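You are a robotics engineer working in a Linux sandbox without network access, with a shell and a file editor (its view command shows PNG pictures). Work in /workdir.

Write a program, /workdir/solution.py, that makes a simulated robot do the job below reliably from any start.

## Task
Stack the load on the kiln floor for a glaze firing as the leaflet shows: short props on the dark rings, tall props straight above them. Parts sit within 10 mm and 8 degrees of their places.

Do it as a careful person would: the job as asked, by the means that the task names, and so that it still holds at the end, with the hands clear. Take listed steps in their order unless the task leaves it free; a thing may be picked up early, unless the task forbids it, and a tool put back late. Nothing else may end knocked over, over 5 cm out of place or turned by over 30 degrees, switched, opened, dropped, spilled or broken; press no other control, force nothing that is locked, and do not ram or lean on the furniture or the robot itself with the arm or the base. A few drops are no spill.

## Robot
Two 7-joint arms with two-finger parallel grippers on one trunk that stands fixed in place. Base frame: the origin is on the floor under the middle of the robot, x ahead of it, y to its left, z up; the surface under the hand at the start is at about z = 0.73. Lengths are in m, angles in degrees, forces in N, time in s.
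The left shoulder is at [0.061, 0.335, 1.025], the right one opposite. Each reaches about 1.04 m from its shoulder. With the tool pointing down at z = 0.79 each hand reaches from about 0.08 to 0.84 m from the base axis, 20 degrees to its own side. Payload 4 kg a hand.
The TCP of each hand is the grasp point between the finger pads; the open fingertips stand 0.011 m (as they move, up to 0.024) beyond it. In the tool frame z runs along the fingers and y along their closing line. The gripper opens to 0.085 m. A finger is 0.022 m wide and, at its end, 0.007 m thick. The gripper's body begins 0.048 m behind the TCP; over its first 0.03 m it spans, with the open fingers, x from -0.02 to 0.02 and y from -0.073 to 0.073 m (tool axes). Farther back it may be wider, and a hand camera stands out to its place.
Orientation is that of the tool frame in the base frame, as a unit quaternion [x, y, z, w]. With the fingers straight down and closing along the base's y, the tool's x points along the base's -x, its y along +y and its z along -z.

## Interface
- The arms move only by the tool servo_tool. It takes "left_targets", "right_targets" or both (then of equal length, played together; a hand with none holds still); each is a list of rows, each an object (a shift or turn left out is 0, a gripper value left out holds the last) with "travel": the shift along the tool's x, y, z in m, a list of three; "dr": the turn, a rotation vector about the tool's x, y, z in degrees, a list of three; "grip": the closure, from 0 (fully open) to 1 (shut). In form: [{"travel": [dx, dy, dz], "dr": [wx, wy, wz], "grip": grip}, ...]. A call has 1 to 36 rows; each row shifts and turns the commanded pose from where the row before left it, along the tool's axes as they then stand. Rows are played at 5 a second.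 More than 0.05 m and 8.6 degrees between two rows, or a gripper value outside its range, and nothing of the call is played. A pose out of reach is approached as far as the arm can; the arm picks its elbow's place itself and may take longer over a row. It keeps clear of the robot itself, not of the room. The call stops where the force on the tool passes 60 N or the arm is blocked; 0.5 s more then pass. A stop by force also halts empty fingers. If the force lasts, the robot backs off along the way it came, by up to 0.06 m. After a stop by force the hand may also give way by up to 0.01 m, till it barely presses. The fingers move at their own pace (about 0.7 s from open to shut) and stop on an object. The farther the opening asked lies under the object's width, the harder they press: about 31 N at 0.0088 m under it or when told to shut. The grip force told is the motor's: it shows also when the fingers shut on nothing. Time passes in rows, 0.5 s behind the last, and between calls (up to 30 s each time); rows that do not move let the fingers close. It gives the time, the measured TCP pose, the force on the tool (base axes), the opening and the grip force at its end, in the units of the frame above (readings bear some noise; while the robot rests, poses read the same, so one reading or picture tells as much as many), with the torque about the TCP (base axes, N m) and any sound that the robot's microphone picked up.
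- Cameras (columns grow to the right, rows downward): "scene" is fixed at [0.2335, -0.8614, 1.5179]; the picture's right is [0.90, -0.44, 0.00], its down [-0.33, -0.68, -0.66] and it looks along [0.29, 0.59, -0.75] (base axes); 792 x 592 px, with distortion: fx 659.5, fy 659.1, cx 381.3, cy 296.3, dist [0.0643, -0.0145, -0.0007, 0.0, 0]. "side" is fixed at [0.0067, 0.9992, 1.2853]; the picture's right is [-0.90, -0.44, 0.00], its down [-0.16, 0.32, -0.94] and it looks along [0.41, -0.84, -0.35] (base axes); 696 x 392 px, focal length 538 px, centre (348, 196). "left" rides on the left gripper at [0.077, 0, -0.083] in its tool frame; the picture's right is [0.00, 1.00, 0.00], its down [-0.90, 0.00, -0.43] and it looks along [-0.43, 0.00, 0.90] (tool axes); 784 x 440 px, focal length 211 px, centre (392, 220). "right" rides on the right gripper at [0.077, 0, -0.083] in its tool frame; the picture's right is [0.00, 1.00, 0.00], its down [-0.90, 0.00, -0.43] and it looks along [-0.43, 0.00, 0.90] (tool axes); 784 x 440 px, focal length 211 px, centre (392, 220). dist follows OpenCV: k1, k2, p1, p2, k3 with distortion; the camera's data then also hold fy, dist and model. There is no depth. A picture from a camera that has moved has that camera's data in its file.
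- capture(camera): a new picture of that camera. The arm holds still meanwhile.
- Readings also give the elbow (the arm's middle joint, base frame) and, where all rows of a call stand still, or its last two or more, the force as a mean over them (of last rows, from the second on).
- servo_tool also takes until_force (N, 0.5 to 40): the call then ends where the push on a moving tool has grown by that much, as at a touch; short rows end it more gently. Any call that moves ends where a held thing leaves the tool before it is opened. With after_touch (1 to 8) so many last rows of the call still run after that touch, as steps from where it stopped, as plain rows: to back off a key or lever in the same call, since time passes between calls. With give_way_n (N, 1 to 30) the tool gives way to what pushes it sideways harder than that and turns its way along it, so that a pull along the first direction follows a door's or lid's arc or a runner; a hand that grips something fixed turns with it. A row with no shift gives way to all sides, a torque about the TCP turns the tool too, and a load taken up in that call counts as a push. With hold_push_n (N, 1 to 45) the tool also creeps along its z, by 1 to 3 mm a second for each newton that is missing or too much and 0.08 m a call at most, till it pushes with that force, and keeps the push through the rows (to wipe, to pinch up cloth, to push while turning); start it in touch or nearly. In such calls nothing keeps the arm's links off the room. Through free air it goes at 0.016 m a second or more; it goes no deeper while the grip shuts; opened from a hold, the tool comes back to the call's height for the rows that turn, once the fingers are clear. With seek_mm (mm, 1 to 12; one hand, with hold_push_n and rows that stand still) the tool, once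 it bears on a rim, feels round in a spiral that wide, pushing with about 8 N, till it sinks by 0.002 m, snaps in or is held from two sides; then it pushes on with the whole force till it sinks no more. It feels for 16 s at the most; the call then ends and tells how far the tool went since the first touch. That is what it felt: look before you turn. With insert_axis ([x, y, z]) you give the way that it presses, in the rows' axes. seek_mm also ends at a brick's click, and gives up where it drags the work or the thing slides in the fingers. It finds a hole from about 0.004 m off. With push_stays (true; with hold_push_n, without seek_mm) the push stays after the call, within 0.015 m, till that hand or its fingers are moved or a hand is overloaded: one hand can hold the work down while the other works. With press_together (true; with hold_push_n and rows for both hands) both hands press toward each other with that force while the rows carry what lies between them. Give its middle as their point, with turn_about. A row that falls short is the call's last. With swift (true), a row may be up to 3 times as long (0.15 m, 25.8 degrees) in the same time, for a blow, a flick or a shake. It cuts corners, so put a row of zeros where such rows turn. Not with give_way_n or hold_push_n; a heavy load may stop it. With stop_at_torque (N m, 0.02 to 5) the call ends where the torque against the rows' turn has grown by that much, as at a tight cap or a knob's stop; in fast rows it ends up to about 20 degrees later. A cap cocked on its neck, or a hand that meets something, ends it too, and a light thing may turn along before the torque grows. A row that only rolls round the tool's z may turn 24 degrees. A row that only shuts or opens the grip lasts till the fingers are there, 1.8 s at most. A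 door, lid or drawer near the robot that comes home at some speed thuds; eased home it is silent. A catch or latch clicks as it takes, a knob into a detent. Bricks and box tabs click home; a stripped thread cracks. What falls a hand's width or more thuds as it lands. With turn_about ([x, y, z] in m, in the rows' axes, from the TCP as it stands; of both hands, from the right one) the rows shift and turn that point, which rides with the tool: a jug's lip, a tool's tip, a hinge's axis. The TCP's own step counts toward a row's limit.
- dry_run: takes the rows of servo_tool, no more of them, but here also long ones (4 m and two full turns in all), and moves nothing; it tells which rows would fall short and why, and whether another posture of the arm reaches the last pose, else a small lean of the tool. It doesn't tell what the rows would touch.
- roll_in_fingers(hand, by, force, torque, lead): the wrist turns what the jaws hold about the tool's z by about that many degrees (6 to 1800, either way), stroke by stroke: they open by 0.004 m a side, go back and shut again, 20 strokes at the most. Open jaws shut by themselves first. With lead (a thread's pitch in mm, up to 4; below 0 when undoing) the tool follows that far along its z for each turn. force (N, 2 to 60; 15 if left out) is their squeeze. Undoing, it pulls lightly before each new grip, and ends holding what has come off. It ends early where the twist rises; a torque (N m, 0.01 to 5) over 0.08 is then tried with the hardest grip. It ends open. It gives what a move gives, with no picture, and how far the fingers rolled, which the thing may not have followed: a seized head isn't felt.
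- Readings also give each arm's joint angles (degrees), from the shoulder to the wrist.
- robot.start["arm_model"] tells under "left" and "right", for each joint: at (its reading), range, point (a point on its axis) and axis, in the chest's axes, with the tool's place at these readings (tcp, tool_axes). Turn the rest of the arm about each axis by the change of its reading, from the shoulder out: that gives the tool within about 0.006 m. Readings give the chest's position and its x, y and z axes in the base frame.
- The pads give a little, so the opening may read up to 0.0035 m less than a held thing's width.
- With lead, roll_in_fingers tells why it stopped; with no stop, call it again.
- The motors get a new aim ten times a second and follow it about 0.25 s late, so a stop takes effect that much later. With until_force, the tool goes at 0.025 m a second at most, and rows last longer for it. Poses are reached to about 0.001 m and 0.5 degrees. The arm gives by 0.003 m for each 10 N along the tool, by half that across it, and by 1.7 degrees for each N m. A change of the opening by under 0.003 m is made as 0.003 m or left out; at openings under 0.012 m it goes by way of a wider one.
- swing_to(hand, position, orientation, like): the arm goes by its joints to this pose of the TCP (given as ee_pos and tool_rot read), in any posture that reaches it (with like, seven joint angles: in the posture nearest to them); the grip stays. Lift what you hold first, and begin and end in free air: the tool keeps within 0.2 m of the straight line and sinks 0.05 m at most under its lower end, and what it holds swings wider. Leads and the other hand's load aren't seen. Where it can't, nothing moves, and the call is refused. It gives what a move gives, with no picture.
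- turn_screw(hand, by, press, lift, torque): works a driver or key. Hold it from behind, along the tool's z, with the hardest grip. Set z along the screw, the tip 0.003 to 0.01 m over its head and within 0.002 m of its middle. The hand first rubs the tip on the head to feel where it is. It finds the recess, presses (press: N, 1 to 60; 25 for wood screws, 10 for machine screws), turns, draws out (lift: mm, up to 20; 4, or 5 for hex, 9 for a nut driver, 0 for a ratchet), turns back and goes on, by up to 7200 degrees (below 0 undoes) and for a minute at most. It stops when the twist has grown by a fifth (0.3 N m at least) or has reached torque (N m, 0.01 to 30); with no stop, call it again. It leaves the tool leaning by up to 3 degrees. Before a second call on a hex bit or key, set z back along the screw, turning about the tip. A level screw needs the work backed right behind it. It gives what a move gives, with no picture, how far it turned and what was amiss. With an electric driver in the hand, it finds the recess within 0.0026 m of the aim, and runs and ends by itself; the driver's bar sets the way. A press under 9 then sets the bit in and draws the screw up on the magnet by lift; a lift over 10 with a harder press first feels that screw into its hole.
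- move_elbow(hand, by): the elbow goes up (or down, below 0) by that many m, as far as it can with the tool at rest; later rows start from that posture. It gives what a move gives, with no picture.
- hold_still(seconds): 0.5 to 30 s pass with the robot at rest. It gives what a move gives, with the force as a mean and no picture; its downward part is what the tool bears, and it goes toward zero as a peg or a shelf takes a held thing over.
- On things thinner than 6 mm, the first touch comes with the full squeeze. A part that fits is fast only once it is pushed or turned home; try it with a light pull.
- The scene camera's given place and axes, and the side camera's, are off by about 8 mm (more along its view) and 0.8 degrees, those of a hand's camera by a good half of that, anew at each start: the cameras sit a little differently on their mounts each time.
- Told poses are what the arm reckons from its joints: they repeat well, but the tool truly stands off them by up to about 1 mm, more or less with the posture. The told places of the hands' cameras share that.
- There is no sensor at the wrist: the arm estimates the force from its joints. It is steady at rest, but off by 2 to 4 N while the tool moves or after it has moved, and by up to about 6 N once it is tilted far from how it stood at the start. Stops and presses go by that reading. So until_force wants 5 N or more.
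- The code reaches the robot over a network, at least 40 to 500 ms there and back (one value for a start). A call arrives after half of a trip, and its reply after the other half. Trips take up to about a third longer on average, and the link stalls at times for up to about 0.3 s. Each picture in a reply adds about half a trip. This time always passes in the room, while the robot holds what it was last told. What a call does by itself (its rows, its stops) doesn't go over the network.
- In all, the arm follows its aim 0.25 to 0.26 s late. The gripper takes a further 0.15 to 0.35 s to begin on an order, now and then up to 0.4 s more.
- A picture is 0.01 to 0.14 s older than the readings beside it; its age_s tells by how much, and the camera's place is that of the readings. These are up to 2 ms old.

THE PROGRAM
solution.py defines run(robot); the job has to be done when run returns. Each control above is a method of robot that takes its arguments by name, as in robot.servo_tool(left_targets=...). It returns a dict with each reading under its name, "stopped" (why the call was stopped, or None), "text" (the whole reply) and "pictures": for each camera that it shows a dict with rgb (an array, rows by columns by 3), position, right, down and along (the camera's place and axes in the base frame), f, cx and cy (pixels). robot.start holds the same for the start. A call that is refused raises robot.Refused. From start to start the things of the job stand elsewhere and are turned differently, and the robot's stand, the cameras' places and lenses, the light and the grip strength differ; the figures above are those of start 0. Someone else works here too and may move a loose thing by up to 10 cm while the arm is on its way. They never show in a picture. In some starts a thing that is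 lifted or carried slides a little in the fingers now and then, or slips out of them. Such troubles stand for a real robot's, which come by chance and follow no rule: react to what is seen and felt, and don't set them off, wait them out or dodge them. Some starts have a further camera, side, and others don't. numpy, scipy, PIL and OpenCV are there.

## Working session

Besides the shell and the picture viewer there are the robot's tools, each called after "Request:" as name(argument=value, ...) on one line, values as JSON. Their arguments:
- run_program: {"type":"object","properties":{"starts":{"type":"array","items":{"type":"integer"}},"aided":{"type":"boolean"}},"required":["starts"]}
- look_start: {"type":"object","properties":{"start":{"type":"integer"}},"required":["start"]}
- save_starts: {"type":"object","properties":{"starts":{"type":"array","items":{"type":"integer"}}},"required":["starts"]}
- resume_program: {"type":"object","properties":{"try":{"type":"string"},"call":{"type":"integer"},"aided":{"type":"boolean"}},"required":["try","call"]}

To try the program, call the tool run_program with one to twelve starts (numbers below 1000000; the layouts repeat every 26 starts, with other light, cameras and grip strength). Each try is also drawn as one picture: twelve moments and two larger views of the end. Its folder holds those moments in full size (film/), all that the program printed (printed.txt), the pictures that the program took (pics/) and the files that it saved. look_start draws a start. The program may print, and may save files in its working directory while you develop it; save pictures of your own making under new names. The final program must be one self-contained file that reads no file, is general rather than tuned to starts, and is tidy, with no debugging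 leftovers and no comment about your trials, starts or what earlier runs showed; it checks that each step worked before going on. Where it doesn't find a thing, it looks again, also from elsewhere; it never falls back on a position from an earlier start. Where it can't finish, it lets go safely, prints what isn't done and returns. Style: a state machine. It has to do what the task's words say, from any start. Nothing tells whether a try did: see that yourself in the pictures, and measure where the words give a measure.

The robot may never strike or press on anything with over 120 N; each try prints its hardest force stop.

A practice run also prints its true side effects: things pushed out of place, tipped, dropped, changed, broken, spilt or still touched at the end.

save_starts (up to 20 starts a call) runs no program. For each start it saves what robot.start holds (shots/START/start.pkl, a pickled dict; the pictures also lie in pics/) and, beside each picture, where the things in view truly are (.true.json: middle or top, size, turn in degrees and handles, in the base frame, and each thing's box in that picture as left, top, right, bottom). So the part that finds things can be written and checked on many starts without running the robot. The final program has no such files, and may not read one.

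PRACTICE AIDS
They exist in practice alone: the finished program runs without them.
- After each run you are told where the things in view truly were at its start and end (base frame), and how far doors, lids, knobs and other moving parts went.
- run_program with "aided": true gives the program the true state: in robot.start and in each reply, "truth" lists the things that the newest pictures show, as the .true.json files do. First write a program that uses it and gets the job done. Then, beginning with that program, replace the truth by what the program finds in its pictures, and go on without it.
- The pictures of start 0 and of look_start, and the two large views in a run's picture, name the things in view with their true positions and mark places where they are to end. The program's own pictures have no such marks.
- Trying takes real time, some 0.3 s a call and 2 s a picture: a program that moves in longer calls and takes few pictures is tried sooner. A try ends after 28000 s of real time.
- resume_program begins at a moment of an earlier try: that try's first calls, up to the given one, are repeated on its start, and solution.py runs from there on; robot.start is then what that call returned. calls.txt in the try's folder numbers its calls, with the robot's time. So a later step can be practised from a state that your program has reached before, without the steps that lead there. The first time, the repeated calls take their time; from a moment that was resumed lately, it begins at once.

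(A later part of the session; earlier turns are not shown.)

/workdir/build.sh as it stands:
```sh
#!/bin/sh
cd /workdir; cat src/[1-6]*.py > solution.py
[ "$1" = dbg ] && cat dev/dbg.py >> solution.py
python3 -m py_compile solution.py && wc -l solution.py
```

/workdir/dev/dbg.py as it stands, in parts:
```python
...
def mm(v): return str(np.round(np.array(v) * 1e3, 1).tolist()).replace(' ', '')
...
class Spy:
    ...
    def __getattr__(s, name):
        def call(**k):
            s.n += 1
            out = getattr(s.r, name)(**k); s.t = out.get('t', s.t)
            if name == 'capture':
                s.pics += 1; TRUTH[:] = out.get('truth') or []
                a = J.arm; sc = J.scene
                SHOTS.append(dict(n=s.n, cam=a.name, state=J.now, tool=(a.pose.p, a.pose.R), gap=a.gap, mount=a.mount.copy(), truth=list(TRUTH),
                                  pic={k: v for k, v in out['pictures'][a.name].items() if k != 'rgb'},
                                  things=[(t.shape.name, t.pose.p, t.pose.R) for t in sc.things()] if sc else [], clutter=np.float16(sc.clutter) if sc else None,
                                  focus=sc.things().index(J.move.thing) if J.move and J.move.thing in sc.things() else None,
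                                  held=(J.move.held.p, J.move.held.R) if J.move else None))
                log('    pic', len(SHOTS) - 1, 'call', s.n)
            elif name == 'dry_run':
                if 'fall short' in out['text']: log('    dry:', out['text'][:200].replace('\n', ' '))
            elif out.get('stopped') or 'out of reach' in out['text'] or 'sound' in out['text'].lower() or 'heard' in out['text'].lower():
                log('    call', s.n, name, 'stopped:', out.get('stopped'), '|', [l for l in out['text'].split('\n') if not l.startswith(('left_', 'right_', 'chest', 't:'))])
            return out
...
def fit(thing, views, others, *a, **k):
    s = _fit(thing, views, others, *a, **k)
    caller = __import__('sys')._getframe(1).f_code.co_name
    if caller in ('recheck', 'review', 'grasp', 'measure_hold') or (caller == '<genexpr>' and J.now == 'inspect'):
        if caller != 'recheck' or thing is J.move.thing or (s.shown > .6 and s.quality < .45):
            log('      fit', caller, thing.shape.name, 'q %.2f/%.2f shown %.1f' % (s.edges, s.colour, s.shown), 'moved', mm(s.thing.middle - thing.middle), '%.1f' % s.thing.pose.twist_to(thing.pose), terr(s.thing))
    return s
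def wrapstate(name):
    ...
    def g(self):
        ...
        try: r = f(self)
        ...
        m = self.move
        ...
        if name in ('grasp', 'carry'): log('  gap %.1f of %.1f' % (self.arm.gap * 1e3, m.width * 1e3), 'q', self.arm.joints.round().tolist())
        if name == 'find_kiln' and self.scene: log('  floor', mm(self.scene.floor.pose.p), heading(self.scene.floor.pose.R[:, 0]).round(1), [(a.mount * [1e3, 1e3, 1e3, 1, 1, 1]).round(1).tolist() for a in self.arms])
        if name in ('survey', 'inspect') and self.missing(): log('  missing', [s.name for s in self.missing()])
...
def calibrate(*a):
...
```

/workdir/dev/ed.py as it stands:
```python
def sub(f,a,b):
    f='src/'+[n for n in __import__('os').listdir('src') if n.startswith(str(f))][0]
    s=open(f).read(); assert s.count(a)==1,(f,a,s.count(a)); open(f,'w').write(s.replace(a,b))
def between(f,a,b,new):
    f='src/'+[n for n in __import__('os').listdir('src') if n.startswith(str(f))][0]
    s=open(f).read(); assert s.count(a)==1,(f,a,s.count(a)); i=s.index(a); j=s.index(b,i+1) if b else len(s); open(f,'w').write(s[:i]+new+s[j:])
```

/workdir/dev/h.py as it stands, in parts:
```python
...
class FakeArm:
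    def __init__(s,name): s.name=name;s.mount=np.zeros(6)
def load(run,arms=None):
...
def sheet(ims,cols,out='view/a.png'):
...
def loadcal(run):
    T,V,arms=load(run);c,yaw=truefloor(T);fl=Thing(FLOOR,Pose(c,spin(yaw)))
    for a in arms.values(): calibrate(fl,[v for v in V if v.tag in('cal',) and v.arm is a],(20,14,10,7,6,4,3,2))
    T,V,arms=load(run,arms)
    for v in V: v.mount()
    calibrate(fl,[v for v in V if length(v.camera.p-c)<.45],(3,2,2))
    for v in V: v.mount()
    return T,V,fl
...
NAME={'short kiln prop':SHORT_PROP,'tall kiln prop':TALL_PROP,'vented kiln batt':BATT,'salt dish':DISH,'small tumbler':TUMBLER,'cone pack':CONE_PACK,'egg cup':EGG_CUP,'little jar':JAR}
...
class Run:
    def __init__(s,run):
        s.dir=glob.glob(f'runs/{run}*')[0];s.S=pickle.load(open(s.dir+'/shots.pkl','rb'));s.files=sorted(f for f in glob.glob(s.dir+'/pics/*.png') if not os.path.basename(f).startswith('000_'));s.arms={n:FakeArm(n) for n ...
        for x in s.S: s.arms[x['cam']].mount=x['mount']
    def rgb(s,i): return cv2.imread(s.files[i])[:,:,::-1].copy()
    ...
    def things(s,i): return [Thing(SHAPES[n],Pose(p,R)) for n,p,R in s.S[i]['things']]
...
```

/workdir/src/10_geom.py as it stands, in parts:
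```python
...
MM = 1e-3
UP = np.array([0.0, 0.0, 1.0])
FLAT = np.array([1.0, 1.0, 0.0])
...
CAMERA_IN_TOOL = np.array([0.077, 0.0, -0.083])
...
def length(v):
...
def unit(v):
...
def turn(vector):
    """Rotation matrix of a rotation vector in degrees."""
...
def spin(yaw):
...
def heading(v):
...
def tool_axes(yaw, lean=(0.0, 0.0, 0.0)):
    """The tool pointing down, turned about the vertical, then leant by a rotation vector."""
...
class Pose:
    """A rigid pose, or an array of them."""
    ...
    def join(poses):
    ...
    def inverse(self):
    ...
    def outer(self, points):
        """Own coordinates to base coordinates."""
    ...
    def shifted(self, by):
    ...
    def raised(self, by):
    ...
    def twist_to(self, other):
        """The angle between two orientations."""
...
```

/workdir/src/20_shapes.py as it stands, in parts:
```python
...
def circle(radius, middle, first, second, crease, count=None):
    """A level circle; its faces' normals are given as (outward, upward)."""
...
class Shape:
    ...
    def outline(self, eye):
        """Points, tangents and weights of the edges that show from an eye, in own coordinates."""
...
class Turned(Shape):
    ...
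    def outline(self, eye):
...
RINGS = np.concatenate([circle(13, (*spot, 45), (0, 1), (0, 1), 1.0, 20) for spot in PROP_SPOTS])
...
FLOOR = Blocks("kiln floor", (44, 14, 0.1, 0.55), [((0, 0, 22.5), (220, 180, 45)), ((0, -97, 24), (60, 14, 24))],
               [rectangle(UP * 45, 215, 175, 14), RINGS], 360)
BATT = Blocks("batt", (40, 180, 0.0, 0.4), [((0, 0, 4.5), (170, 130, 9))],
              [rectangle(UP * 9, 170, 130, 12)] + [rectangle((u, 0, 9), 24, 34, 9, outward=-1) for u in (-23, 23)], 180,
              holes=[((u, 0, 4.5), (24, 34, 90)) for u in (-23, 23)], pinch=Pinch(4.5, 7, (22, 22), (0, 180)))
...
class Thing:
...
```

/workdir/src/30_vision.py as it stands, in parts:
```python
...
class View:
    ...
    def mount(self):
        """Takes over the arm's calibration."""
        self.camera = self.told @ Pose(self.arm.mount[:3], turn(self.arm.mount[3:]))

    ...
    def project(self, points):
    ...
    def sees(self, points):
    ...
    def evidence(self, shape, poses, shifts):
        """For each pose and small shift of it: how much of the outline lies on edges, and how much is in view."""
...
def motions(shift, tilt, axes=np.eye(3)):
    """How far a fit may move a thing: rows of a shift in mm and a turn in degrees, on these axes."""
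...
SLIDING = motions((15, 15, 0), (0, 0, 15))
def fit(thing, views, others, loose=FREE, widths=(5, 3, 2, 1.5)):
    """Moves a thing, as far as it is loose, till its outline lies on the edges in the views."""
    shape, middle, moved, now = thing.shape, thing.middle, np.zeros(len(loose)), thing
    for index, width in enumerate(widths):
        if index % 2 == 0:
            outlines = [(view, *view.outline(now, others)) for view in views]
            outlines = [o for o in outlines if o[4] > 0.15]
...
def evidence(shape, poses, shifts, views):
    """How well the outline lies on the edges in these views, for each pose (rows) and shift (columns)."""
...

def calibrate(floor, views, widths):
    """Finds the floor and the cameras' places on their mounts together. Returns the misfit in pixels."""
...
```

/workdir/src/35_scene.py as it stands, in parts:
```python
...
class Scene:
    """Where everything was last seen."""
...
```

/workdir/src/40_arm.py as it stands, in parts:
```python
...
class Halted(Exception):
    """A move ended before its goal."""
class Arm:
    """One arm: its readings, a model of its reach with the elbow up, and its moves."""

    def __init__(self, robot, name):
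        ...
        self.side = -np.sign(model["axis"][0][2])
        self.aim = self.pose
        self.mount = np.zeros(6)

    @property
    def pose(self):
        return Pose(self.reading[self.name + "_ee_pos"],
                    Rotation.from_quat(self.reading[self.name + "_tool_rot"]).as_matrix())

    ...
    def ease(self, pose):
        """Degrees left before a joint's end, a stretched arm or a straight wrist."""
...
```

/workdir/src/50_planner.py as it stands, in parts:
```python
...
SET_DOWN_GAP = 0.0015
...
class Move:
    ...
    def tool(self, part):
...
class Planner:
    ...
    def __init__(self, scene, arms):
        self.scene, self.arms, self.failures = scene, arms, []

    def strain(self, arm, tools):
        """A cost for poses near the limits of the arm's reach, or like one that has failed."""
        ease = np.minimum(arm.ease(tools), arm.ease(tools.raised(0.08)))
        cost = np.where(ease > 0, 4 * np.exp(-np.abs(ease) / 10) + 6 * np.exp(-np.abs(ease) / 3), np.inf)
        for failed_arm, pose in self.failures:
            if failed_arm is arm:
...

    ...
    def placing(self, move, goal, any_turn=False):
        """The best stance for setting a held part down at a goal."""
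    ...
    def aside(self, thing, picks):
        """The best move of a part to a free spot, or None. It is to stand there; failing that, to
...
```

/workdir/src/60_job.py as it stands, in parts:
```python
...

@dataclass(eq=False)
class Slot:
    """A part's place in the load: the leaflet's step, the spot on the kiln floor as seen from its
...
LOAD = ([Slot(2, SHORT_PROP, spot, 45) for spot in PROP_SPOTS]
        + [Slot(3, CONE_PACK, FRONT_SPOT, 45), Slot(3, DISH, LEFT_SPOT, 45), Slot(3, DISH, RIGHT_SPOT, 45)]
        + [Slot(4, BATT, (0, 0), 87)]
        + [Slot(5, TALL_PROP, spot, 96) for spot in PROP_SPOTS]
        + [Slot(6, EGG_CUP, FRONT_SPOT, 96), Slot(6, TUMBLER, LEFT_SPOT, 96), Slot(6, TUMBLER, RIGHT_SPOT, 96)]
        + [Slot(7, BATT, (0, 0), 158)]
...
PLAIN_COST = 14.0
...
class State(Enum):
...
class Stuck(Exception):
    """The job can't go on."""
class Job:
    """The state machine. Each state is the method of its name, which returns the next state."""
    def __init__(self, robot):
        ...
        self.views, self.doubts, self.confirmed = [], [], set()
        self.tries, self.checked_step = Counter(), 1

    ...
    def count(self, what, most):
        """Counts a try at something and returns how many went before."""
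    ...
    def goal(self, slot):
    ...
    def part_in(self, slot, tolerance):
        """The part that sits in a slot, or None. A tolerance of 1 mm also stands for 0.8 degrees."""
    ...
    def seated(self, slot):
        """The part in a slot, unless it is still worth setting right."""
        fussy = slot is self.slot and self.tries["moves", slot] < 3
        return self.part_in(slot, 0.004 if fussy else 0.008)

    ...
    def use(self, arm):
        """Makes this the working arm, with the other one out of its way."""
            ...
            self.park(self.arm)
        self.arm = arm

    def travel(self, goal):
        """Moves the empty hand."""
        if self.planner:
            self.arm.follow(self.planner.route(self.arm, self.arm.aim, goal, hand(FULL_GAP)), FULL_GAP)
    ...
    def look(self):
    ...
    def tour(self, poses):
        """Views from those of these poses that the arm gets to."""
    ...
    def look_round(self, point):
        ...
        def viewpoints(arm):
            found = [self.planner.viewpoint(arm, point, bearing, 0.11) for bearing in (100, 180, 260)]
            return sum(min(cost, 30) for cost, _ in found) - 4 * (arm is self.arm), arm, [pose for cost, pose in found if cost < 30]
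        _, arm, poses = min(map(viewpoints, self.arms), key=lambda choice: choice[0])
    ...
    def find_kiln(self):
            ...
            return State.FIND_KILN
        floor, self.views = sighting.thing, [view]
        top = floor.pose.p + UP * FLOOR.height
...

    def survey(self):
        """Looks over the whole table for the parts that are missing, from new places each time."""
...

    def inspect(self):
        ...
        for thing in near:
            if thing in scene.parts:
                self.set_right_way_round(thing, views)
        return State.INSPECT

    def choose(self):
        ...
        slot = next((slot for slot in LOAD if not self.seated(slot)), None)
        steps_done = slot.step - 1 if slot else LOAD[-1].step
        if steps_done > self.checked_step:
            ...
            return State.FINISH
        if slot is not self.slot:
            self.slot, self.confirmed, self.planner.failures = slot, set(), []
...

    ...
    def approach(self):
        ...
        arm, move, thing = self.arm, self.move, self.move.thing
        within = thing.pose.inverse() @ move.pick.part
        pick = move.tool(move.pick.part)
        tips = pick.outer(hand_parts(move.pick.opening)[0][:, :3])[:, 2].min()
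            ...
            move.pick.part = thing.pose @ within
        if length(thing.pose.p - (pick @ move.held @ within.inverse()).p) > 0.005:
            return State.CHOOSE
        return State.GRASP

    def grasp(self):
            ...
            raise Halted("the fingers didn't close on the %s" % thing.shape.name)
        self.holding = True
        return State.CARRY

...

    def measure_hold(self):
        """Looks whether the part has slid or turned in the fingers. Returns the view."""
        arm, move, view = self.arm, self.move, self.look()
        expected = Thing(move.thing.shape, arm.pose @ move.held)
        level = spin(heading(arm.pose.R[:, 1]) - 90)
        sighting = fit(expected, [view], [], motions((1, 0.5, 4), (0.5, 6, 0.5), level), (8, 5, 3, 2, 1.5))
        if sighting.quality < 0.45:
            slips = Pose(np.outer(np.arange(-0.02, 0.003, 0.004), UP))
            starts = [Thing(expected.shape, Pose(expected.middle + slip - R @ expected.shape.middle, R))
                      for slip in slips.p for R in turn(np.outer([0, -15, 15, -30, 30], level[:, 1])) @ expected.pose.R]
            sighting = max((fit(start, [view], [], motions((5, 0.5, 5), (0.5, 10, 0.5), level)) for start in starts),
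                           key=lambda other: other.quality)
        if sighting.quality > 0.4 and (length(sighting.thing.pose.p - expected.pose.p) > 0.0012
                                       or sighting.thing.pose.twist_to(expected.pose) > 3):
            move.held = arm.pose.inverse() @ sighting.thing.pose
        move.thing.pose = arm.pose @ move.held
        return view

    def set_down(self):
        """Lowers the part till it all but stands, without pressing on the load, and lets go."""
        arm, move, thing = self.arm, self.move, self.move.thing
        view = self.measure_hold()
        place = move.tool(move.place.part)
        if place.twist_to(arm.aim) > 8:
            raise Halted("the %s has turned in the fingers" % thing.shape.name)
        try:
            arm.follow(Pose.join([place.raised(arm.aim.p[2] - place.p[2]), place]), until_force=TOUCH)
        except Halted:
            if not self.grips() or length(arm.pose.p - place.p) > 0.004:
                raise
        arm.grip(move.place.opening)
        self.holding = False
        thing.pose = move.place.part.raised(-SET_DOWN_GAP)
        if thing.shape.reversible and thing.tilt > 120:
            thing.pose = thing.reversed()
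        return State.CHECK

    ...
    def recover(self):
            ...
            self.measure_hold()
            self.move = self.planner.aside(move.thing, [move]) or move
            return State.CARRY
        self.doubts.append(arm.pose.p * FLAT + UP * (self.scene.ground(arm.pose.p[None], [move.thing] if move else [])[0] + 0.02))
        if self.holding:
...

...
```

```bash
cd /workdir && python3 -c "
import json;print([t for t in json.load(open('shots/0/pics/000_scene.true.json' if __import__('os').path.exists('shots/0/pics/000_scene.true.json') else __import__('glob').glob('shots/0/**/*scene*.true.json',recursive=True)[0])) if 'floor' in str(t)])" | cut -c1-400; grep -v "^    pic" runs/013_start0/log.txt | awk '/plan batt/{f=1} f' | grep -v "^INSPECT\|^CHOOSE\|^APPROACH\|^GRASP\|^CARRY\|^SET_DOWN\|^CHECK\|gap\|genexpr" | sed 's/^ *//; s/^fit //; s/shown//' | cut -c1-130
```

```text
[]
plan batt [605.4,-356.3,752.1] tilt 0 right  [571.3,-100.7,828.0] cost 0.5+0.2 lean 0/0 open 10/10 ease 36/49
recheck batt q 0.78/0.80  0.9 moved [0.4,-0.2,0.0] 0.0  err[0.8,-1.5,1.1] tilt 0/0 dyaw -0.1
recheck batt q 0.74/0.86  0.7 moved [0.9,0.0,0.0] 0.1  err[1.7,-1.5,1.1] tilt 0/0 dyaw 0.1
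grasp batt q 0.66/0.91  0.6 moved [-0.1,0.0,0.0] 0.1  err[1.5,-1.4,1.1] tilt 0/0 dyaw 0.2
measure_hold batt q 0.72/0.83  0.6 moved [-0.4,-0.6,-0.4] 1.0  err[0.5,-0.4,0.8] tilt 1/0 dyaw 0.0
recheck batt q 0.78/0.81  0.9 moved [0.2,-2.1,0.0] 0.0  err[0.5,-1.8,1.0] tilt 0/0 dyaw 0.1
review batt q 0.83/0.82  3.0 moved [-0.5,0.0,0.1] 0.4  err[0.0,-1.8,1.1] tilt 0/0 dyaw -0.0
plan tall prop [409.4,-358.2,770.5] tilt 0 right  [524.2,-34.8,837.0] cost 1.0+0.9 lean 15/15 open 24/24 ease 36/48
recheck tall prop q 0.69/0.97  1.0 moved [0.9,-0.1,0.0] 0.0  err[1.3,-1.3,0.5] tilt 0/0
grasp tall prop q 0.73/0.98  1.0 moved [0.6,-0.3,0.0] 2.1  err[1.9,-1.6,0.5] tilt 0/0
measure_hold tall prop q 0.68/0.95  0.7 moved [-0.5,0.0,-0.8] 0.8  err[0.3,-1.8,-0.3] tilt 1/0
recheck tall prop q 0.81/0.96  1.0 moved [0.0,-1.7,0.0] 0.0  err[0.2,-2.4,0.5] tilt 0/0
plan tall prop [683.9,-521.0,761.5] tilt 0 right  [524.4,-166.8,837.0] cost 10.7+1.6 lean 28/28 open 16/24 ease 42/44
recheck tall prop q 0.66/0.99  1.0 moved [0.3,1.6,0.0] 0.0  err[0.2,-0.3,0.5] tilt 0/0
recheck tall prop q 0.71/0.96  1.0 moved [0.1,0.1,0.0] 0.1  err[0.3,-0.2,0.5] tilt 0/0
grasp tall prop q 0.72/1.00  1.0 moved [0.1,-0.1,0.0] 0.0  err[0.4,-0.3,0.5] tilt 0/0
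measure_hold tall prop q 0.84/0.96  0.7 moved [-0.0,0.0,-1.5] 0.2  err[-0.4,-0.2,-0.1] tilt 0/1
recheck tall prop q 0.79/1.00  1.0 moved [-0.4,-2.8,0.0] 2.3  err[-0.0,-2.6,0.5] tilt 0/0
plan tall prop [443.5,-617.0,761.5] tilt 0 right  [618.3,-100.6,837.0] cost 0.5+0.4 lean 0/0 open 24/24 ease 29/44
recheck tall prop q 0.75/0.92  1.0 moved [0.2,-0.9,0.0] 0.8  err[0.7,-1.9,0.5] tilt 0/0
recheck tall prop q 0.77/0.92  1.0 moved [0.1,-0.4,0.0] 0.0  err[0.7,-2.2,0.5] tilt 0/0
grasp tall prop q 0.74/0.67  1.0 moved [0.0,-0.1,0.0] 0.3  err[0.8,-2.4,0.5] tilt 0/0
measure_hold tall prop q 0.60/0.90  0.6 moved [-0.4,-1.5,1.9] 2.2  err[2.6,-1.7,2.7] tilt 2/1
recheck tall prop q 0.80/0.93  1.0 moved [0.5,-0.4,0.0] 0.5  err[0.8,-2.0,0.5] tilt 0/0
review batt q 0.79/0.72  2.7 moved [0.3,-0.1,0.3] 0.4  err[0.2,-1.8,1.3] tilt 0/0 dyaw -0.1
review tall prop q 0.83/0.96  3.0 moved [-0.3,1.7,-1.3] 9.9  err[-0.0,-0.7,-0.8] tilt 0/0
review tall prop q 0.81/0.94  3.0 moved [-0.3,0.0,-2.2] 11.2  err[0.5,-2.0,-1.7] tilt 0/0
review tall prop q 0.85/0.98  2.9 moved [-0.0,0.6,-1.1] 7.1  err[-0.1,-1.9,-0.6] tilt 0/0
plan egg cup [469.2,-287.5,760.4] tilt 0 right  [529.3,-100.7,837.0] cost 0.7+0.3 lean 0/0 open 24/24 ease 22/49
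recheck egg cup q 0.79/1.00  0.8 moved [-0.8,0.4,0.0] 0.0  err[-0.6,-1.1,0.4] tilt 0/0
recheck egg cup q 0.74/1.00  0.8 moved [0.2,0.2,0.0] 1.6  err[-0.4,-0.9,0.4] tilt 0/0
grasp egg cup q 0.72/0.98  0.9 moved [-0.2,0.0,0.0] 0.7  err[-0.6,-0.9,0.4] tilt 0/0
measure_hold egg cup q 0.65/0.98  0.7 moved [-0.4,-0.5,-0.5] 0.5  err[0.1,-1.3,0.3] tilt 0/0
recheck egg cup q 0.74/0.99  0.8 moved [-0.5,-0.7,0.0] 0.1  err[-0.2,-1.4,0.4] tilt 0/0
plan tumbler [480.4,-381.4,764.4] tilt 0 right  [599.2,-42.7,837.0] cost 0.7+0.5 lean 0/0 open 24/24 ease 23/43
recheck tumbler q 0.86/0.99  1.0 moved [0.1,-0.9,0.0] 0.4  err[0.5,-2.2,0.4] tilt 0/0
recheck tumbler q 0.81/0.94  1.0 moved [-0.0,-0.1,0.0] 0.0  err[0.4,-2.3,0.4] tilt 0/0
grasp tumbler q 0.79/0.97  1.0 moved [-0.0,0.2,0.0] 0.0  err[0.4,-2.2,0.4] tilt 0/0
measure_hold tumbler q 0.67/1.00  0.8 moved [0.0,-1.7,0.7] 0.3  err[-1.2,-0.2,1.0] tilt 0/0
recheck tumbler q 0.80/0.99  1.0 moved [-0.2,-0.4,0.0] 0.0  err[-1.0,-1.1,0.4] tilt 0/0
plan tumbler [394.1,-480.5,764.4] tilt 0 right  [599.4,-158.7,837.0] cost 1.1+0.4 lean 0/0 open 24/24 ease 17/50
recheck tumbler q 0.74/1.00  1.0 moved [-0.3,0.6,0.0] 0.0  err[-0.2,-0.9,0.4] tilt 0/0
recheck tumbler q 0.78/1.00  1.0 moved [0.4,0.6,0.0] 0.1  err[0.2,-0.3,0.4] tilt 0/0
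grasp tumbler q 0.80/1.00  1.0 moved [0.3,0.1,0.0] 0.0  err[0.6,-0.2,0.4] tilt 0/0
measure_hold tumbler q 0.64/0.98  0.7 moved [0.5,-0.9,2.4] 0.2  err[0.8,-0.8,-0.2] tilt 0/0
recheck tumbler q 0.75/0.98  1.0 moved [1.2,-0.2,0.0] 0.1  err[0.6,-1.9,0.4] tilt 0/0
review batt q 0.75/0.63  2.3 moved [0.0,-0.1,-0.2] 0.5  err[0.2,-1.9,0.8] tilt 0/0 dyaw -0.0
review tumbler q 0.79/1.00  3.0 moved [1.2,0.3,-1.4] 4.8  err[0.2,-0.8,-0.9] tilt 1/0
review egg cup q 0.83/0.99  2.5 moved [-0.2,-0.7,-0.9] 2.8  err[-0.4,-2.1,-0.5] tilt 0/0
review tall prop q 0.81/0.96  3.0 moved [-0.8,0.3,-1.7] 0.7  err[-0.4,-0.5,-1.1] tilt 1/0
review tumbler q 0.78/0.97  3.0 moved [-0.1,-0.8,-0.5] 0.9  err[0.4,-2.6,-0.1] tilt 0/0
review tall prop q 0.80/0.93  3.0 moved [-0.2,-0.2,-2.0] 9.5  err[0.4,-2.1,-1.5] tilt 0/0
review tall prop q 0.85/0.98  2.9 moved [-0.5,-0.2,-1.1] 0.1  err[-0.2,-1.9,-0.6] tilt 0/0
plan batt [605.5,155.1,752.0] tilt 0 right  [571.3,-100.7,899.0] cost 3.1+1.2 lean 15/15 open 10/10 ease 33/36
recheck batt q 0.78/0.83  0.8 moved [0.1,-1.5,0.0] 0.3  err[0.5,-1.4,1.0] tilt 0/0 dyaw -0.1
recheck batt q 0.81/0.85  0.7 moved [0.4,-0.1,0.0] 0.1  err[0.9,-1.5,1.0] tilt 0/0 dyaw -0.1
grasp batt q 0.79/0.85  0.7 moved [0.2,0.0,0.0] 0.0  err[1.1,-1.5,1.0] tilt 0/0 dyaw -0.1
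measure_hold batt q 0.68/0.87  0.6 moved [0.2,-0.5,-0.5] 0.9  err[1.2,-0.1,0.7] tilt 1/0 dyaw -0.4
recheck batt q 0.79/0.90  0.8 moved [-1.3,-2.0,0.0] 0.2  err[0.0,-1.7,1.0] tilt 0/0 dyaw 0.3
review batt q 0.82/0.95  3.0 moved [-0.1,-0.2,0.1] 0.3  err[-0.1,-1.9,1.2] tilt 0/0 dyaw 0.3
plan cup [402.5,-123.1,756.5] tilt 0 left  [529.3,-100.7,908.0] cost 0.4+1.2 lean 0/0 open 24/24 ease 40/31
recheck cup q 0.84/0.88  1.0 moved [-0.8,0.0,0.0] 0.1 
recheck cup q 0.76/0.74  1.0 moved [0.0,-0.4,0.0] 0.1 
grasp cup q 0.72/0.66  1.0 moved [-0.2,0.1,0.0] 0.2 
measure_hold cup q 0.83/0.85  0.7 moved [-0.5,-0.3,0.7] 0.5 
recheck cup q 0.85/0.92  1.0 moved [-1.8,0.4,0.0] 0.3 
plan disc [400.1,-271.2,744.5] tilt 0 right  [599.4,-158.7,908.0] cost 4.1+0.6 lean 0/0 open 24/24 ease 10/43
recheck disc q 0.78/1.00  1.0 moved [0.1,-0.1,0.0] 0.1 
recheck disc q 0.79/1.00  1.0 moved [-0.1,1.2,0.0] 0.0 
grasp disc q 0.77/1.00  1.0 moved [-0.2,0.1,0.0] 0.1 
measure_hold disc q 0.70/1.00  0.9 moved [0.4,-1.0,-2.5] 1.3 
recheck disc q 0.82/1.00  1.0 moved [1.1,-0.2,0.0] 0.3 
plan jar [481.2,89.8,760.4] tilt 0 right  [599.2,-42.7,908.0] cost 0.3+0.8 lean 0/0 open 24/24 ease 44/35
recheck jar q 0.78/0.91  1.0 moved [-1.2,-0.7,0.0] 12.2  err[0.0,-0.9,0.4] tilt 0/0
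recheck jar q 0.74/0.79  1.0 moved [0.1,0.1,0.0] 0.9  err[0.2,-0.8,0.4] tilt 0/0
grasp jar q 0.74/0.84  1.0 moved [0.4,0.4,0.0] 10.7  err[0.6,-0.4,0.4] tilt 0/0
measure_hold jar q 0.78/0.94  0.7 moved [1.3,-1.0,0.0] 0.6  err[1.2,-0.9,1.4] tilt 0/1
recheck jar q 0.75/0.96  1.0 moved [-0.8,-0.7,0.0] 3.2  err[1.4,-1.4,0.4] tilt 0/0
review batt q 0.79/0.81  2.7 moved [-0.0,-0.0,-0.0] 0.3  err[-0.2,-1.8,1.0] tilt 0/0 dyaw 0.3
review cup q 0.84/0.98  3.0 moved [-0.9,-1.4,-1.3] 12.1 
review jar q 0.77/1.00  3.0 moved [-0.3,0.5,-0.4] 6.3  err[1.2,-0.8,0.0] tilt 0/0
review disc q 0.81/1.00  3.0 moved [-0.9,-0.4,-1.6] 20.0 
plan vase [405.3,-191.4,771.5] tilt 0 right  [599.4,-159.0,918.0] cost 0.8+0.8 lean 0/0 open 24/24 ease 21/34
recheck vase q 0.67/0.97  0.9 moved [-0.8,0.3,0.0] 0.4 
grasp vase q 0.62/0.98  1.0 moved [-0.0,0.4,0.0] 0.2 
measure_hold vase q 0.57/0.99  0.6 moved [-0.7,-1.1,-4.2] 1.1 
recheck vase q 0.63/1.00  0.9 moved [2.5,-2.5,0.0] 0.5 
plan lid [379.6,-16.9,753.2] tilt 0 right  [598.1,-43.0,943.0] cost 1.3+3.3 lean 0/0 open 24/24 ease 25/20
recheck lid q 0.84/1.00  1.0 moved [-0.4,-0.1,0.0] 0.1 
recheck lid q 0.74/1.00  0.9 moved [-0.1,0.1,-0.0] 0.1 
grasp lid q 0.75/1.00  0.8 moved [0.0,0.0,0.0] 0.0 
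measure_hold lid q 0.60/1.00  0.5 moved [-0.2,-1.2,-3.2] 0.5 
recheck lid q 0.62/1.00  1.0 moved [-1.4,-2.2,0.0] 0.1 
review batt q 0.82/0.90  2.6 moved [-0.2,-0.0,0.3] 0.2  err[-0.3,-1.8,1.3] tilt 0/0 dyaw 0.4
review cup q 0.81/0.99  3.0 moved [-0.4,-0.1,-1.0] 0.9 
review lid q 0.73/1.00  2.9 moved [1.2,1.3,0.1] 1.8 
review jar q 0.74/1.00  1.3 moved [-0.7,0.3,1.3] 5.2  err[0.4,-0.7,1.8] tilt 5/0
review disc q 0.80/0.55  1.7 moved [-0.3,-0.1,-2.8] 4.5 
review vase q 0.73/1.00  2.8 moved [-1.2,-0.4,-0.9] 5.9 
FINISH t=1173 call 555
END short prop [0.3,-2.0,0.0] 0.0
END short prop [0.4,-2.8,0.0] 0.0
END short prop [0.6,-0.0,0.0] 0.0
END cone pack [0.5,0.9,0.0] 0.0
END salt dish [-1.2,0.6,0.0] 0.0
END salt dish [-0.4,1.5,0.0] 0.0
END batt [2.1,-0.1,0.0] 0.0
END tall prop [0.1,0.2,0.0] 0.0
END tall prop [1.9,-0.2,0.0] 0.0
END tall prop [0.3,0.2,0.0] 0.0
END egg cup [1.4,-0.4,0.0] 0.0
END tumbler [0.6,0.8,0.0] 0.0
END tumbler [0.9,1.0,0.0] 0.0
END batt [2.1,-1.7,0.0] 0.0
END cup [1.1,-2.7,0.0] 0.0
END disc [0.1,-0.3,0.0] 0.0
END jar [0.7,-1.7,0.0] 0.0
END vase [3.1,1.6,-0.1] 0.0
END lid [0.7,0.3,0.1] 0.0
```

```bash
cd /workdir && python3 - <<'EOF'
exec(open('dev/ed.py').read())
between(30,'def calibrate(floor, views, widths):',None,'''def calibrate(floor, views):
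    """Finds the floor and a camera's place on its mount together. Returns the misfit in pixels."""
    arm, prior = views[0].arm, np.array([0.05, 0.05, 0.05, 20] + [0.008] * 3 + [0.8] * 3) ** -2.0
    for width in (20, 14, 10, 7, 6, 4, 3, 2, 2):
        edges = RINGS if width < 7 else FLOOR.edges
        points, tangents = floor.pose.outer(edges[:, 0]), edges[:, 1] @ floor.pose.R.T
        slopes, offs, trust = [], [], []
        for view in views:
            gain, off, sure = view.edges(points, tangents, width, dark_lines=width < 7)
            slopes.append(np.c_[gain, np.radians(np.cross(points - floor.pose.p, gain))[:, 2],
                                -gain @ view.told.R, -np.radians(np.cross(points - view.camera.p, gain)) @ view.told.R])
            offs.append(off)
            trust.append(sure * view.sees(points))
        slopes, offs, trust = map(np.concatenate, (slopes, offs, trust))
        step = np.zeros(len(prior))
        for scale in np.linspace(width, max(width / 4, 0.4), 5):
            weighted = slopes.T * (trust / (1 + ((offs - slopes @ step) / scale) ** 2)) / width ** 2
            step = np.linalg.solve(weighted @ slopes + np.diag(prior), weighted @ offs - prior * np.r_[np.zeros(4), arm.mount])
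        floor.pose = Pose(floor.pose.p + step[:3], spin(step[3]) @ floor.pose.R)
        arm.mount = arm.mount + step[4:]
        for view in views:
            view.mount()
    return np.median(np.abs(offs)[trust > 0]) if trust.any() else np.inf
''')
sub(30,'self.camera = self.told @ Pose(self.arm.mount[:3], turn(self.arm.mount[3:]))','self.camera = self.told.shifted(self.arm.offset) @ Pose(self.arm.mount[:3], turn(self.arm.mount[3:]))')
sub(30,'''    shape, middle, moved, now = thing.shape, thing.middle, np.zeros(len(loose)), thing
''','''    shape, middle, moved, now = thing.shape, thing.middle, np.zeros(len(loose)), thing
    if not shape.period:
        loose = np.c_[loose[:, :3], loose[:, 3:] - np.outer(loose[:, 3:] @ thing.pose.axis, thing.pose.axis)]
''')
sub(40,'''        self.aim = self.pose
        self.mount = np.zeros(6)
''','''        self.mount, self.offset = np.zeros(6), np.zeros(3)
        self.aim = self.pose
''')
sub(40,'Pose(self.reading[self.name + "_ee_pos"],','Pose(self.reading[self.name + "_ee_pos"] + self.offset,')
sub(40,'''"""One arm: its readings, a model of its reach with the elbow up, and its moves."""''','''"""One arm: its readings, a model of its reach with the elbow up, and its moves. The mount is the
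    error of its camera's told place; the offset makes it agree with the other arm at the kiln."""''')
between(60,'        floor, self.views = sighting.thing, [view]','    def survey(self):','''        self.views, floors = [view], {}
        for arm in sorted(self.arms, key=lambda other: other is not self.arm):
            self.use(arm)
            self.views += self.tour(calibration_poses(arm, sighting.thing.pose.p + UP * FLOOR.height))
            floors[arm] = Thing(FLOOR, sighting.thing.pose)
            if calibrate(floors[arm], [view for view in self.views if view.arm is arm]) > 0.3:
                arm.mount = np.zeros(6)
                return State.FIND_KILN
        both = Pose.join([floor.pose for floor in floors.values()])
        self.scene = Scene(Thing(FLOOR, Pose(both.p.mean(0), spin(heading(both.R[..., 0].sum(0))))))
        for arm, floor in floors.items():
            arm.offset = self.scene.floor.pose.p - floor.pose.p
            arm.aim = arm.aim.shifted(arm.offset)
        for view in self.views:
            view.mount()
        return State.SURVEY

''')
sub(50,'''@dataclass
class Stance:''','''def calibration_poses(arm, point):
    """Tool poses that look at a point from four sides, each leant as little as the arm's reach allows."""
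    outward = unit((point - arm.shoulder) * FLAT)
    for bearing, lean, distance in ((50, 0, 0.21), (130, 28, 0.26), (230, -28, 0.26), (290, 0, 0.29)):
        leans = outward * lean * arm.side + np.outer([0, 8, -8, 16, -16, 24, 32], np.cross(outward, UP))
        axes = tool_axes(heading(outward) + bearing * arm.side, leans)
        tools = Pose(point - axes @ (distance * np.array([-0.12, 0, 0.993]) + CAMERA_IN_TOOL), axes)
        yield tools[np.argmax(np.minimum(arm.ease(tools), 8))]


@dataclass
class Stance:''')
sub(50,'''        for failed_arm, pose in self.failures:''','''        cost += 8 * np.maximum(-arm.side * tools.p[..., 1] - 0.1, 0) + 0.6 * (arm is not self.working)
        for failed_arm, pose in self.failures:''')
sub(50,'''        self.scene, self.arms, self.failures = scene, arms, []''','''        self.scene, self.arms, self.working, self.failures = scene, arms, None, []''')
sub(50,'''"""A cost for poses near the limits of the arm's reach, or like one that has failed."""''','''"""A cost for poses near the limits of the arm's reach, far on the other side, or like one that
        has failed, and for a change of arm."""''')
sub(60,'''        self.arm = arm

''','''        self.arm = arm
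        if self.planner:
            self.planner.working = arm

''')
sub(60,' - 4 * (arm is self.arm), arm,',', arm,')
between(60,'        steps_done = slot.step - 1','        if slot is not self.slot:','''        if (not slot or slot.shape is BATT) and not self.load_checked:
            self.load_checked = True
            self.doubts.append(self.scene.floor.pose.p + UP * ((slot or LOAD[-1]).height * MM - 0.02))
            return State.INSPECT
        if not slot:
            return State.FINISH
''')
sub(60,'self.tries, self.checked_step = Counter(), 1','self.tries, self.load_checked = Counter(), False')
sub(60,'''        self.holding = True
''','''        self.holding, self.load_checked = True, False
''')
sub(60,'return self.part_in(slot, 0.004 if fussy else 0.008)','return self.part_in(slot, 0.004 if fussy else 0.007)')
sub(60,'''            if thing in scene.parts:
''','''            if thing in scene.parts and not any(thing is self.seated(slot) for slot in LOAD):
''')
sub(60,'''        within = thing.pose.inverse() @ move.pick.part
''','''        within, planned = thing.pose.inverse() @ move.pick.part, thing.middle
''')
sub(60,'''        if length(thing.pose.p - (pick @ move.held @ within.inverse()).p) > 0.005:
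            return State.CHOOSE
        return State.GRASP''','''            if length(thing.middle - planned) > 0.006:
                return State.CHOOSE
        return State.GRASP''')
between(60,'    def measure_hold(self):','    def set_down(self):','''    def measure_hold(self):
        """Looks whether the part has slid down or turned in the fingers. Returns the view."""
        arm, move, view = self.arm, self.move, self.look()
        expected = Thing(move.thing.shape, arm.pose @ move.held)
        level = spin(heading(arm.pose.R[:, 1]) - 90)
        sighting = fit(expected, [view], [], motions((0, 0.5, 4), (0, 0, 0), level), (8, 5, 3, 2, 1.5))
        turns = turn(np.outer([0, -12, 12, -25, 25, -40, 40], level[:, 1])) @ expected.pose.R
        slips = np.array([level @ [x, 0, z] for x in np.arange(-0.012, 0.013, 0.002) for z in np.arange(-0.024, 0.005, 0.002)])
        poses = Pose(expected.middle - turns @ expected.shape.middle, turns)
        i, j = np.unravel_index(np.argmax(evidence(expected.shape, poses, slips, [view])), (len(turns), len(slips)))
        turned = max((fit(start, [view], [], motions((3, 0.5, 3), (0, 8, 0), level))
                      for start in (sighting.thing, Thing(expected.shape, poses[i].shifted(slips[j])))),
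                     key=lambda other: other.quality)
        if turned.quality > max(sighting.quality + 0.12, 0.45):
            sighting = turned
        if sighting.quality > 0.35 and (length(sighting.thing.middle - expected.middle) > 0.0012 or sighting is turned):
            move.held = arm.pose.inverse() @ sighting.thing.pose
        move.thing.pose = arm.pose @ move.held
        return view

''')
sub(60,'''        view = self.measure_hold()
        place = move.tool(move.place.part)
        if place.twist_to(arm.aim) > 8:
            raise Halted("the %s has turned in the fingers" % thing.shape.name)
''','''        view = self.measure_hold()
        for under in self.scene.parts:
            if under.shape is self.slot.on and length(move.place.part.p - self.goal(self.slot).p) < 0.005:
                sighting = fit(under, [view], self.scene.things(under), SLIDING, (3, 2, 1.5))
                if sighting.quality > 0.5 and sighting.shown > 0.3:
                    move.place.part = move.place.part.shifted(sighting.thing.pose.p - under.pose.p)
                    under.pose = sighting.thing.pose
        place = move.tool(move.place.part)
        if place.twist_to(arm.aim) > 6:
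            self.count("setting down the " + thing.shape.name, 5)
            move.place = self.planner.placing(move, move.place.part.raised(-SET_DOWN_GAP))
            if move.place.cost > 2 * PLAIN_COST:
                raise Halted("the %s has turned in the fingers" % thing.shape.name)
            return State.CARRY
''')
sub(60,'''            self.move = self.planner.aside(move.thing, [move]) or move
            return State.CARRY
''','''            other = self.planner.aside(move.thing, [move])
            if not other:
                raise Stuck("no place to put the %s down" % move.thing.shape.name)
            self.move = other
            return State.CARRY
''')
EOF
python3 - <<'EOF'
s=open('/workdir/dev/dbg.py').read()
s=s.replace("mount=a.mount.copy(),","mount=a.mount.copy(), offset=a.offset.copy(),")
s=s.replace("[(a.mount * [1e3, 1e3, 1e3, 1, 1, 1]).round(1).tolist() for a in self.arms])","[(a.mount * [1e3, 1e3, 1e3, 1, 1, 1]).round(1).tolist() for a in self.arms], mm(self.arms[0].offset))")
s=s.replace("J.now == 'inspect')","J.now in ('inspect', 'set_down', 'recover')) or caller == 'set_down'")
open('/workdir/dev/dbg.py','w').write(s)
s=open('/workdir/dev/h.py').read()
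s=s.replace("s.mount=np.zeros(6)","s.mount=np.zeros(6);s.offset=np.zeros(3)").replace("s.arms[x['cam']].mount=x['mount']","s.arms[x['cam']].mount=x['mount'];s.arms[x['cam']].offset=x.get('offset',np.zeros(3))")
s=s.replace("if v.tag in('cal',) and v.arm is a],(20,14,10,7,6,4,3,2))","if v.tag in('cal',) and v.arm is a])").replace("    calibrate(fl,[v for v in V if length(v.camera.p-c)<.45],(3,2,2))\n","")
open('/workdir/dev/h.py','w').write(s)
EOF
cat > dev/m1.py <<'EOF'
exec(open('dev/h.py').read()); exec(compile(open('src/60_job.py').read(),'src/60_job.py','exec'))
import types
_f=fit;Q=[]
def fit(*a,**k):
    s=_f(*a,**k);Q.append(s);return s
for run in sys.argv[1:]:
  R=Run(run)
  for i,x in enumerate(R.S):
    if x['state'] not in('set_down','recover'): continue
    v=R.view(i);t=R.things(i)[x['focus']];h=Pose(*x['held']);Q.clear()
    j=types.SimpleNamespace(arm=v.arm,move=types.SimpleNamespace(thing=t,held=h),look=lambda:v);t0=time.time();Job.measure_hold(j)
    e=Thing(t.shape,v.arm.pose@h);c=[q for q in x['truth'] if NAME.get(q['name']) is t.shape];q=min(c,key=lambda q:length(e.middle-q['centre'])) if c else None
    print(i,t.shape.name,' '.join('%.2f %s %.0f'%(s.quality,((s.thing.middle-e.middle)*1e3).round(1),s.thing.pose.twist_to(e.pose)) for s in Q),'->',((t.middle-e.middle)*1e3).round(1),'true',(((q['centre']-e.middle)*1e3).round(1),q['tilt']) if q else '')
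EOF
OMP_NUM_THREADS=1 python3 dev/m1.py 013; ./build.sh dbg
```

```text
27 short prop 0.53 [ 0.  -0.   1.1] 0 0.63 [-1.  -0.   0.6] 2 0.28 [ 10.1  -0.2 -16.1] 25 -> [0. 0. 0.] true (array([-3.1, -0. , -0.8]), 0)
32 short prop 0.46 [ 0.  -0.2  0.8] 0 0.60 [-1.3 -0.3 -0. ] 2 0.58 [-3.  -0.1 -2.5] 0 -> [-1.3 -0.3 -0. ] true (array([-4.1, -0.2, -1.1]), 0)
37 short prop 0.58 [-0.  -0.1 -2.2] 0 0.69 [ 2.  -0.  -3.2] 0 0.71 [ 2.9 -0.  -3.8] 1 -> [ 2.9 -0.  -3.8] true (array([ 1.6, -0.5, -1.7]), 1)
45 cone pack 0.29 [-0.1 -0.   0.6] 0 0.28 [-0.1 -0.6 -0.4] 0 0.34 [ 0.  12.2  0.2] 39 -> [0. 0. 0.] true (array([ 0.2, -0.3, -0.5]), 0)
50 salt dish 0.71 [-0.5 -0.5 -0.5] 0 0.77 [-0.8 -0.3 -0.1] 1 0.75 [-0.9 -0.1  0.1] 1 -> [0. 0. 0.] true (array([ 0.1,  0.7, -0.3]), 1)
55 salt dish 0.74 [-0.  -0.   0.6] 0 0.76 [-0.  -0.1  0.5] 1 0.60 [ 1.9 -7.8 -2. ] 38 -> [0. 0. 0.] true (array([ 0.2,  0.3, -1.1]), 0)
62 cone pack 0.26 [ 0.7 -0.  -3.2] 0 0.27 [ 0.9 -1.1 -4.7] 1 0.27 [  0.7 -11.  -24.8] 45 -> [0. 0. 0.] true (array([ 0.3, -2.6, -0.5]), 0)
63 cone pack 0.30 [-0.   0.  -0.2] 0 0.32 [ 0.1 -1.3 -1.3] 4 0.27 [ 0.7 -8.3 -3.3] 37 -> [0. 0. 0.] true (array([-0.1, -4.2,  3.5]), 0)
64 cone pack 0.33 [-0.3 -0.2  2.9] 0 0.37 [-0.1 -0.8  3.7] 2 0.40 [-0.1 -0.5 -4.2] 15 -> [0. 0. 0.] true (array([ 4.6, -7.7,  3.6]), 46)
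65 cone pack 0.33 [-0.1 -0.1  1.3] 0 0.35 [-0.1 -0.2  1.6] 0 0.31 [ 1.5 -2.1 -7.4] 26 -> [0. 0. 0.] true (array([ 3.9, -7.2,  0.9]), 46)
66 cone pack 0.27 [-0.  -0.   1.2] 0 0.31 [ 1.  -0.9  1.5] 6 0.35 [  9.1  -9.3 -23.9] 44 -> [0. 0. 0.] true (array([ 5.3, -4.5, 11.4]), 33)
71 cone pack 0.27 [ 0.7  0.  -1. ] 0 0.27 [ 0.8  0.3 -2.2] 2 0.29 [ -0.1 -10.4   4.2] 39 -> [0. 0. 0.] true (array([-0.6,  2.3, -1.1]), 0)
72 cone pack 0.28 [ 0.3  0.  -0.3] 0 0.29 [0.5 0.1 0.3] 3 0.32 [0.5 0.9 2.5] 11 -> [0. 0. 0.] true (array([-0.7,  1.9, 13.3]), 0)
73 cone pack 0.28 [-0.  -0.   8.2] 0 0.34 [ 1.6 -1.9  3.4] 3 0.34 [  6.2  -7.3 -25.7] 4 -> [0. 0. 0.] true (array([ 6. , -6.2, 10.8]), 33)
80 cone pack 0.17 [ 0.1  0.  -2.7] 0 0.20 [ 0.2 -0.4 -4.1] 3 0.30 [  0.4  -1.9 -21.6] 42 -> [0. 0. 0.] true (array([-1.3,  3. , -1.5]), 1)
81 cone pack 0.24 [0.2 0.  0.3] 0 0.28 [ 0.2  1.  -0. ] 4 0.28 [ 0.3 -4.9 -3. ] 38 -> [0. 0. 0.] true (array([-1.2,  0.2,  9.3]), 1)
82 cone pack 0.21 [-0.1  0.1 -0.6] 0 0.29 [-1.3 -1.7  1. ] 6 0.24 [ 1.   3.5 -5.2] 23 -> [0. 0. 0.] true (array([1. , 1.8, 8.8]), 17)
87 cone pack 0.15 [-0.1  0.   0. ] 0 0.22 [-0.1  2.   1.8] 8 0.27 [ 0.4 -4.  -7.4] 40 -> [0. 0. 0.] true (array([-1.2, -2.8, -0.7]), 0)
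88 cone pack 0.31 [ 0.1  0.  -0. ] 0 0.32 [ 0.1 -0.2  1.3] 3 0.24 [ 0.3 12.2  2.9] 38 -> [0. 0. 0.] true (array([-1.8,  2.3, 10.7]), 0)
89 cone pack 0.25 [ 0.1 -0.   1.9] 0 0.26 [0.2 0.2 2.2] 0 0.28 [ 2.1  5.4 -1.3] 41 -> [0. 0. 0.] true (array([0.2, 6.9, 9. ]), 28)
94 cone pack 0.19 [-0.  -0.4  5.4] 0 0.25 [ 1.1 -0.2  8. ] 5 0.35 [ 7.4 -0.5 -6.9] 49 -> [0. 0. 0.] true (array([ 3.8, -0.3, -0.4]), 0)
95 cone pack 0.41 [-0.   0.1 -0.2] 0 0.41 [ 0.2 -0.   0.3] 1 0.40 [-13.3  -0.4 -21.3] 26 -> [0. 0. 0.] true (array([0.5, 0.6, 6.9]), 0)
96 cone pack 0.31 [ 0.1  0.2 -2.7] 0 0.35 [ 0.2  0.  -1.2] 3 0.38 [ 1.2 -1.2 -3. ] 40 -> [0. 0. 0.] true (array([-0.6,  0.7,  6.6]), 14)
101 cone pack 0.32 [-0.  -1.  -2.3] 0 0.33 [-0.7 -1.2 -1.5] 2 0.43 [ 5.6  0.2 -7.8] 26 -> [0. 0. 0.] true (array([-1.3,  0.8, -1.1]), 0)
108 cone pack 0.45 [ 0.  -0.3 -3.4] 0 0.47 [-0.8 -0.4 -2.5] 1 0.45 [  1.2  -0.2 -13.8] 48 -> [ 0.  -0.3 -3.4] true (array([-1.9,  0. , -0.2]), 1)
116 batt 0.63 [ 0.  -0.5  0.8] 0 0.64 [-0.4 -1.6 -0.3] 0 0.61 [-0.  -0.4  0.7] 0 -> [0. 0. 0.] true (array([-0.9, -0.2, -1.2]), 0)
123 tall prop 0.65 [-0.5 -0.1 -0.8] 0 0.69 [-0.7  0.2 -0.9] 1 0.67 [-0.7  0.7 -1.3] 0 -> [0. 0. 0.] true (array([-0.9,  1.8, -0.4]), 0)
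128 tall prop 0.83 [ 0.   0.  -1.5] 0 0.81 [ 0.  -0.7 -1.4] 2 0.81 [ 0.  -0.8 -1.4] 2 -> [ 0.   0.  -1.5] true (array([ 0.4,  0.2, -1.5]), 1)
133 tall prop 0.40 [-0.  -1.1  0.5] 0 0.66 [-2.3 -1.5 -1.3] 1 0.51 [-12.9  -0.4 -12.6] 12 -> [-2.3 -1.5 -1.3] true (array([-2.9,  0.2, -0.8]), 1)
141 egg cup 0.64 [-0.5 -0.3 -0.2] 0 0.65 [-0.4 -0.7 -0.6] 1 0.65 [-0.3 -0.6 -0.5] 1 -> [0. 0. 0.] true (array([-0.4,  0.7, -0.7]), 0)
146 tumbler 0.58 [-0.7 -0.7  1.8] 0 0.71 [ 0.1 -2.1  0.5] 1 0.45 [ 2.6 -2.6  3.1] 42 -> [ 0.1 -2.1  0.5] true (array([ 1.3, -1.5, -0.2]), 0)
151 tumbler 0.64 [ 0.7 -0.7  2.7] 0 0.67 [ 0.9 -0.9  2.7] 0 0.64 [ 0.6 -0.8  2.4] 0 -> [ 0.7 -0.7  2.7] true (array([-0.2, -0. ,  2.6]), 0)
159 batt 0.61 [-0.  -1.4 -0.7] 0 0.64 [ 0.1 -1.5 -0.6] 0 0.61 [ 0.2 -1.3 -0.5] 0 -> [-0.  -1.4 -0.7] true (array([-1.1, -0.4, -1.3]), 0)
167 cup 0.80 [-0.  -0.4  1.2] 0 0.83 [-0.5 -0.4  0.7] 1 0.80 [-0.7 -0.3  0.4] 1 -> [-0.  -0.4  1.2] true 
172 disc 0.59 [ 0.  -0.7 -2.8] 0 0.75 [ 1.2 -1.3 -1.6] 0 0.49 [-3.3 -0.1 -9.8] 16 -> [ 1.2 -1.3 -1.6] true 
177 jar 0.59 [ 0.3 -1.1 -0.9] 0 0.80 [ 1.5 -1.1  0.2] 1 0.78 [ 1.5 -1.   0.2] 1 -> [ 1.5 -1.1  0.2] true (array([ 0.2, -0.1, -1.3]), 1)
184 vase 0.46 [ 0.  -0.9 -2.8] 0 0.56 [-0.4 -1.5 -4. ] 1 0.52 [ 6.7 -0.1  1.2] 41 -> [ 0.  -0.9 -2.8] true 
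189 lid 0.61 [ 0.4 -0.2 -4.3] 0 0.64 [-0.8 -2.3 -2. ] 1 0.68 [-1.2 -2.4 -6.6] 11 -> [ 0.4 -0.2 -4.3] true 
1672 solution.py
```

```bash
cd /workdir && cat >> dev/h.py <<'EOF'
def zoom(v,things,size=380,half=None,others=(),at=None):
    c=things[0].middle if at is None else at;h=half or max(20,int(211*(things[0].shape.radius+.012)/length(v.camera.p-c)));u=np.int32(np.clip(v.project(c[None])[0][0],0,[783,439]));k=size/(2*h)
    im=np.pad(v.rgb,((h,h),(h,h),(0,0)))[u[1]:u[1]+2*h,u[0]:u[0]+2*h,::-1];im=cv2.resize(np.uint8(255*(im/255)**.7),(size,size),interpolation=cv2.INTER_CUBIC)
    for t in things:
        p,_,w,_=v.outline(t,[o for o in others if o is not t])
        if len(p):
            for q,ww in zip(v.project(t.pose.outer(p))[0],w): cv2.circle(im,tuple(np.int32((q+.5-u+h)*k)),1,(0,255,0) if ww>.6 else (255,255,0),-1)
    cv2.putText(im,str(getattr(v,'i',''))+' '+getattr(v,'state',''),(2,14),0,.5,(0,255,255));return im
EOF
cat > dev/z.py <<'EOF'
exec(open('dev/h.py').read())
R=Run(sys.argv[1]);ims=[]
for a in sys.argv[2:]:
    i=int(a);x=R.S[i];v=R.view(i);T=R.things(i);t=T[x['focus']]
    if x['state'] in('set_down','recover'): t=Thing(t.shape,v.arm.pose@Pose(*x['held']))
    ims.append(zoom(v,[t],others=[o for o in T if o is not T[x['focus']]]))
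sheet(ims,4)
EOF
OMP_NUM_THREADS=1 python3 dev/z.py 013 171 172 183 184 188 189 190 192
```

```text
(no output)
```

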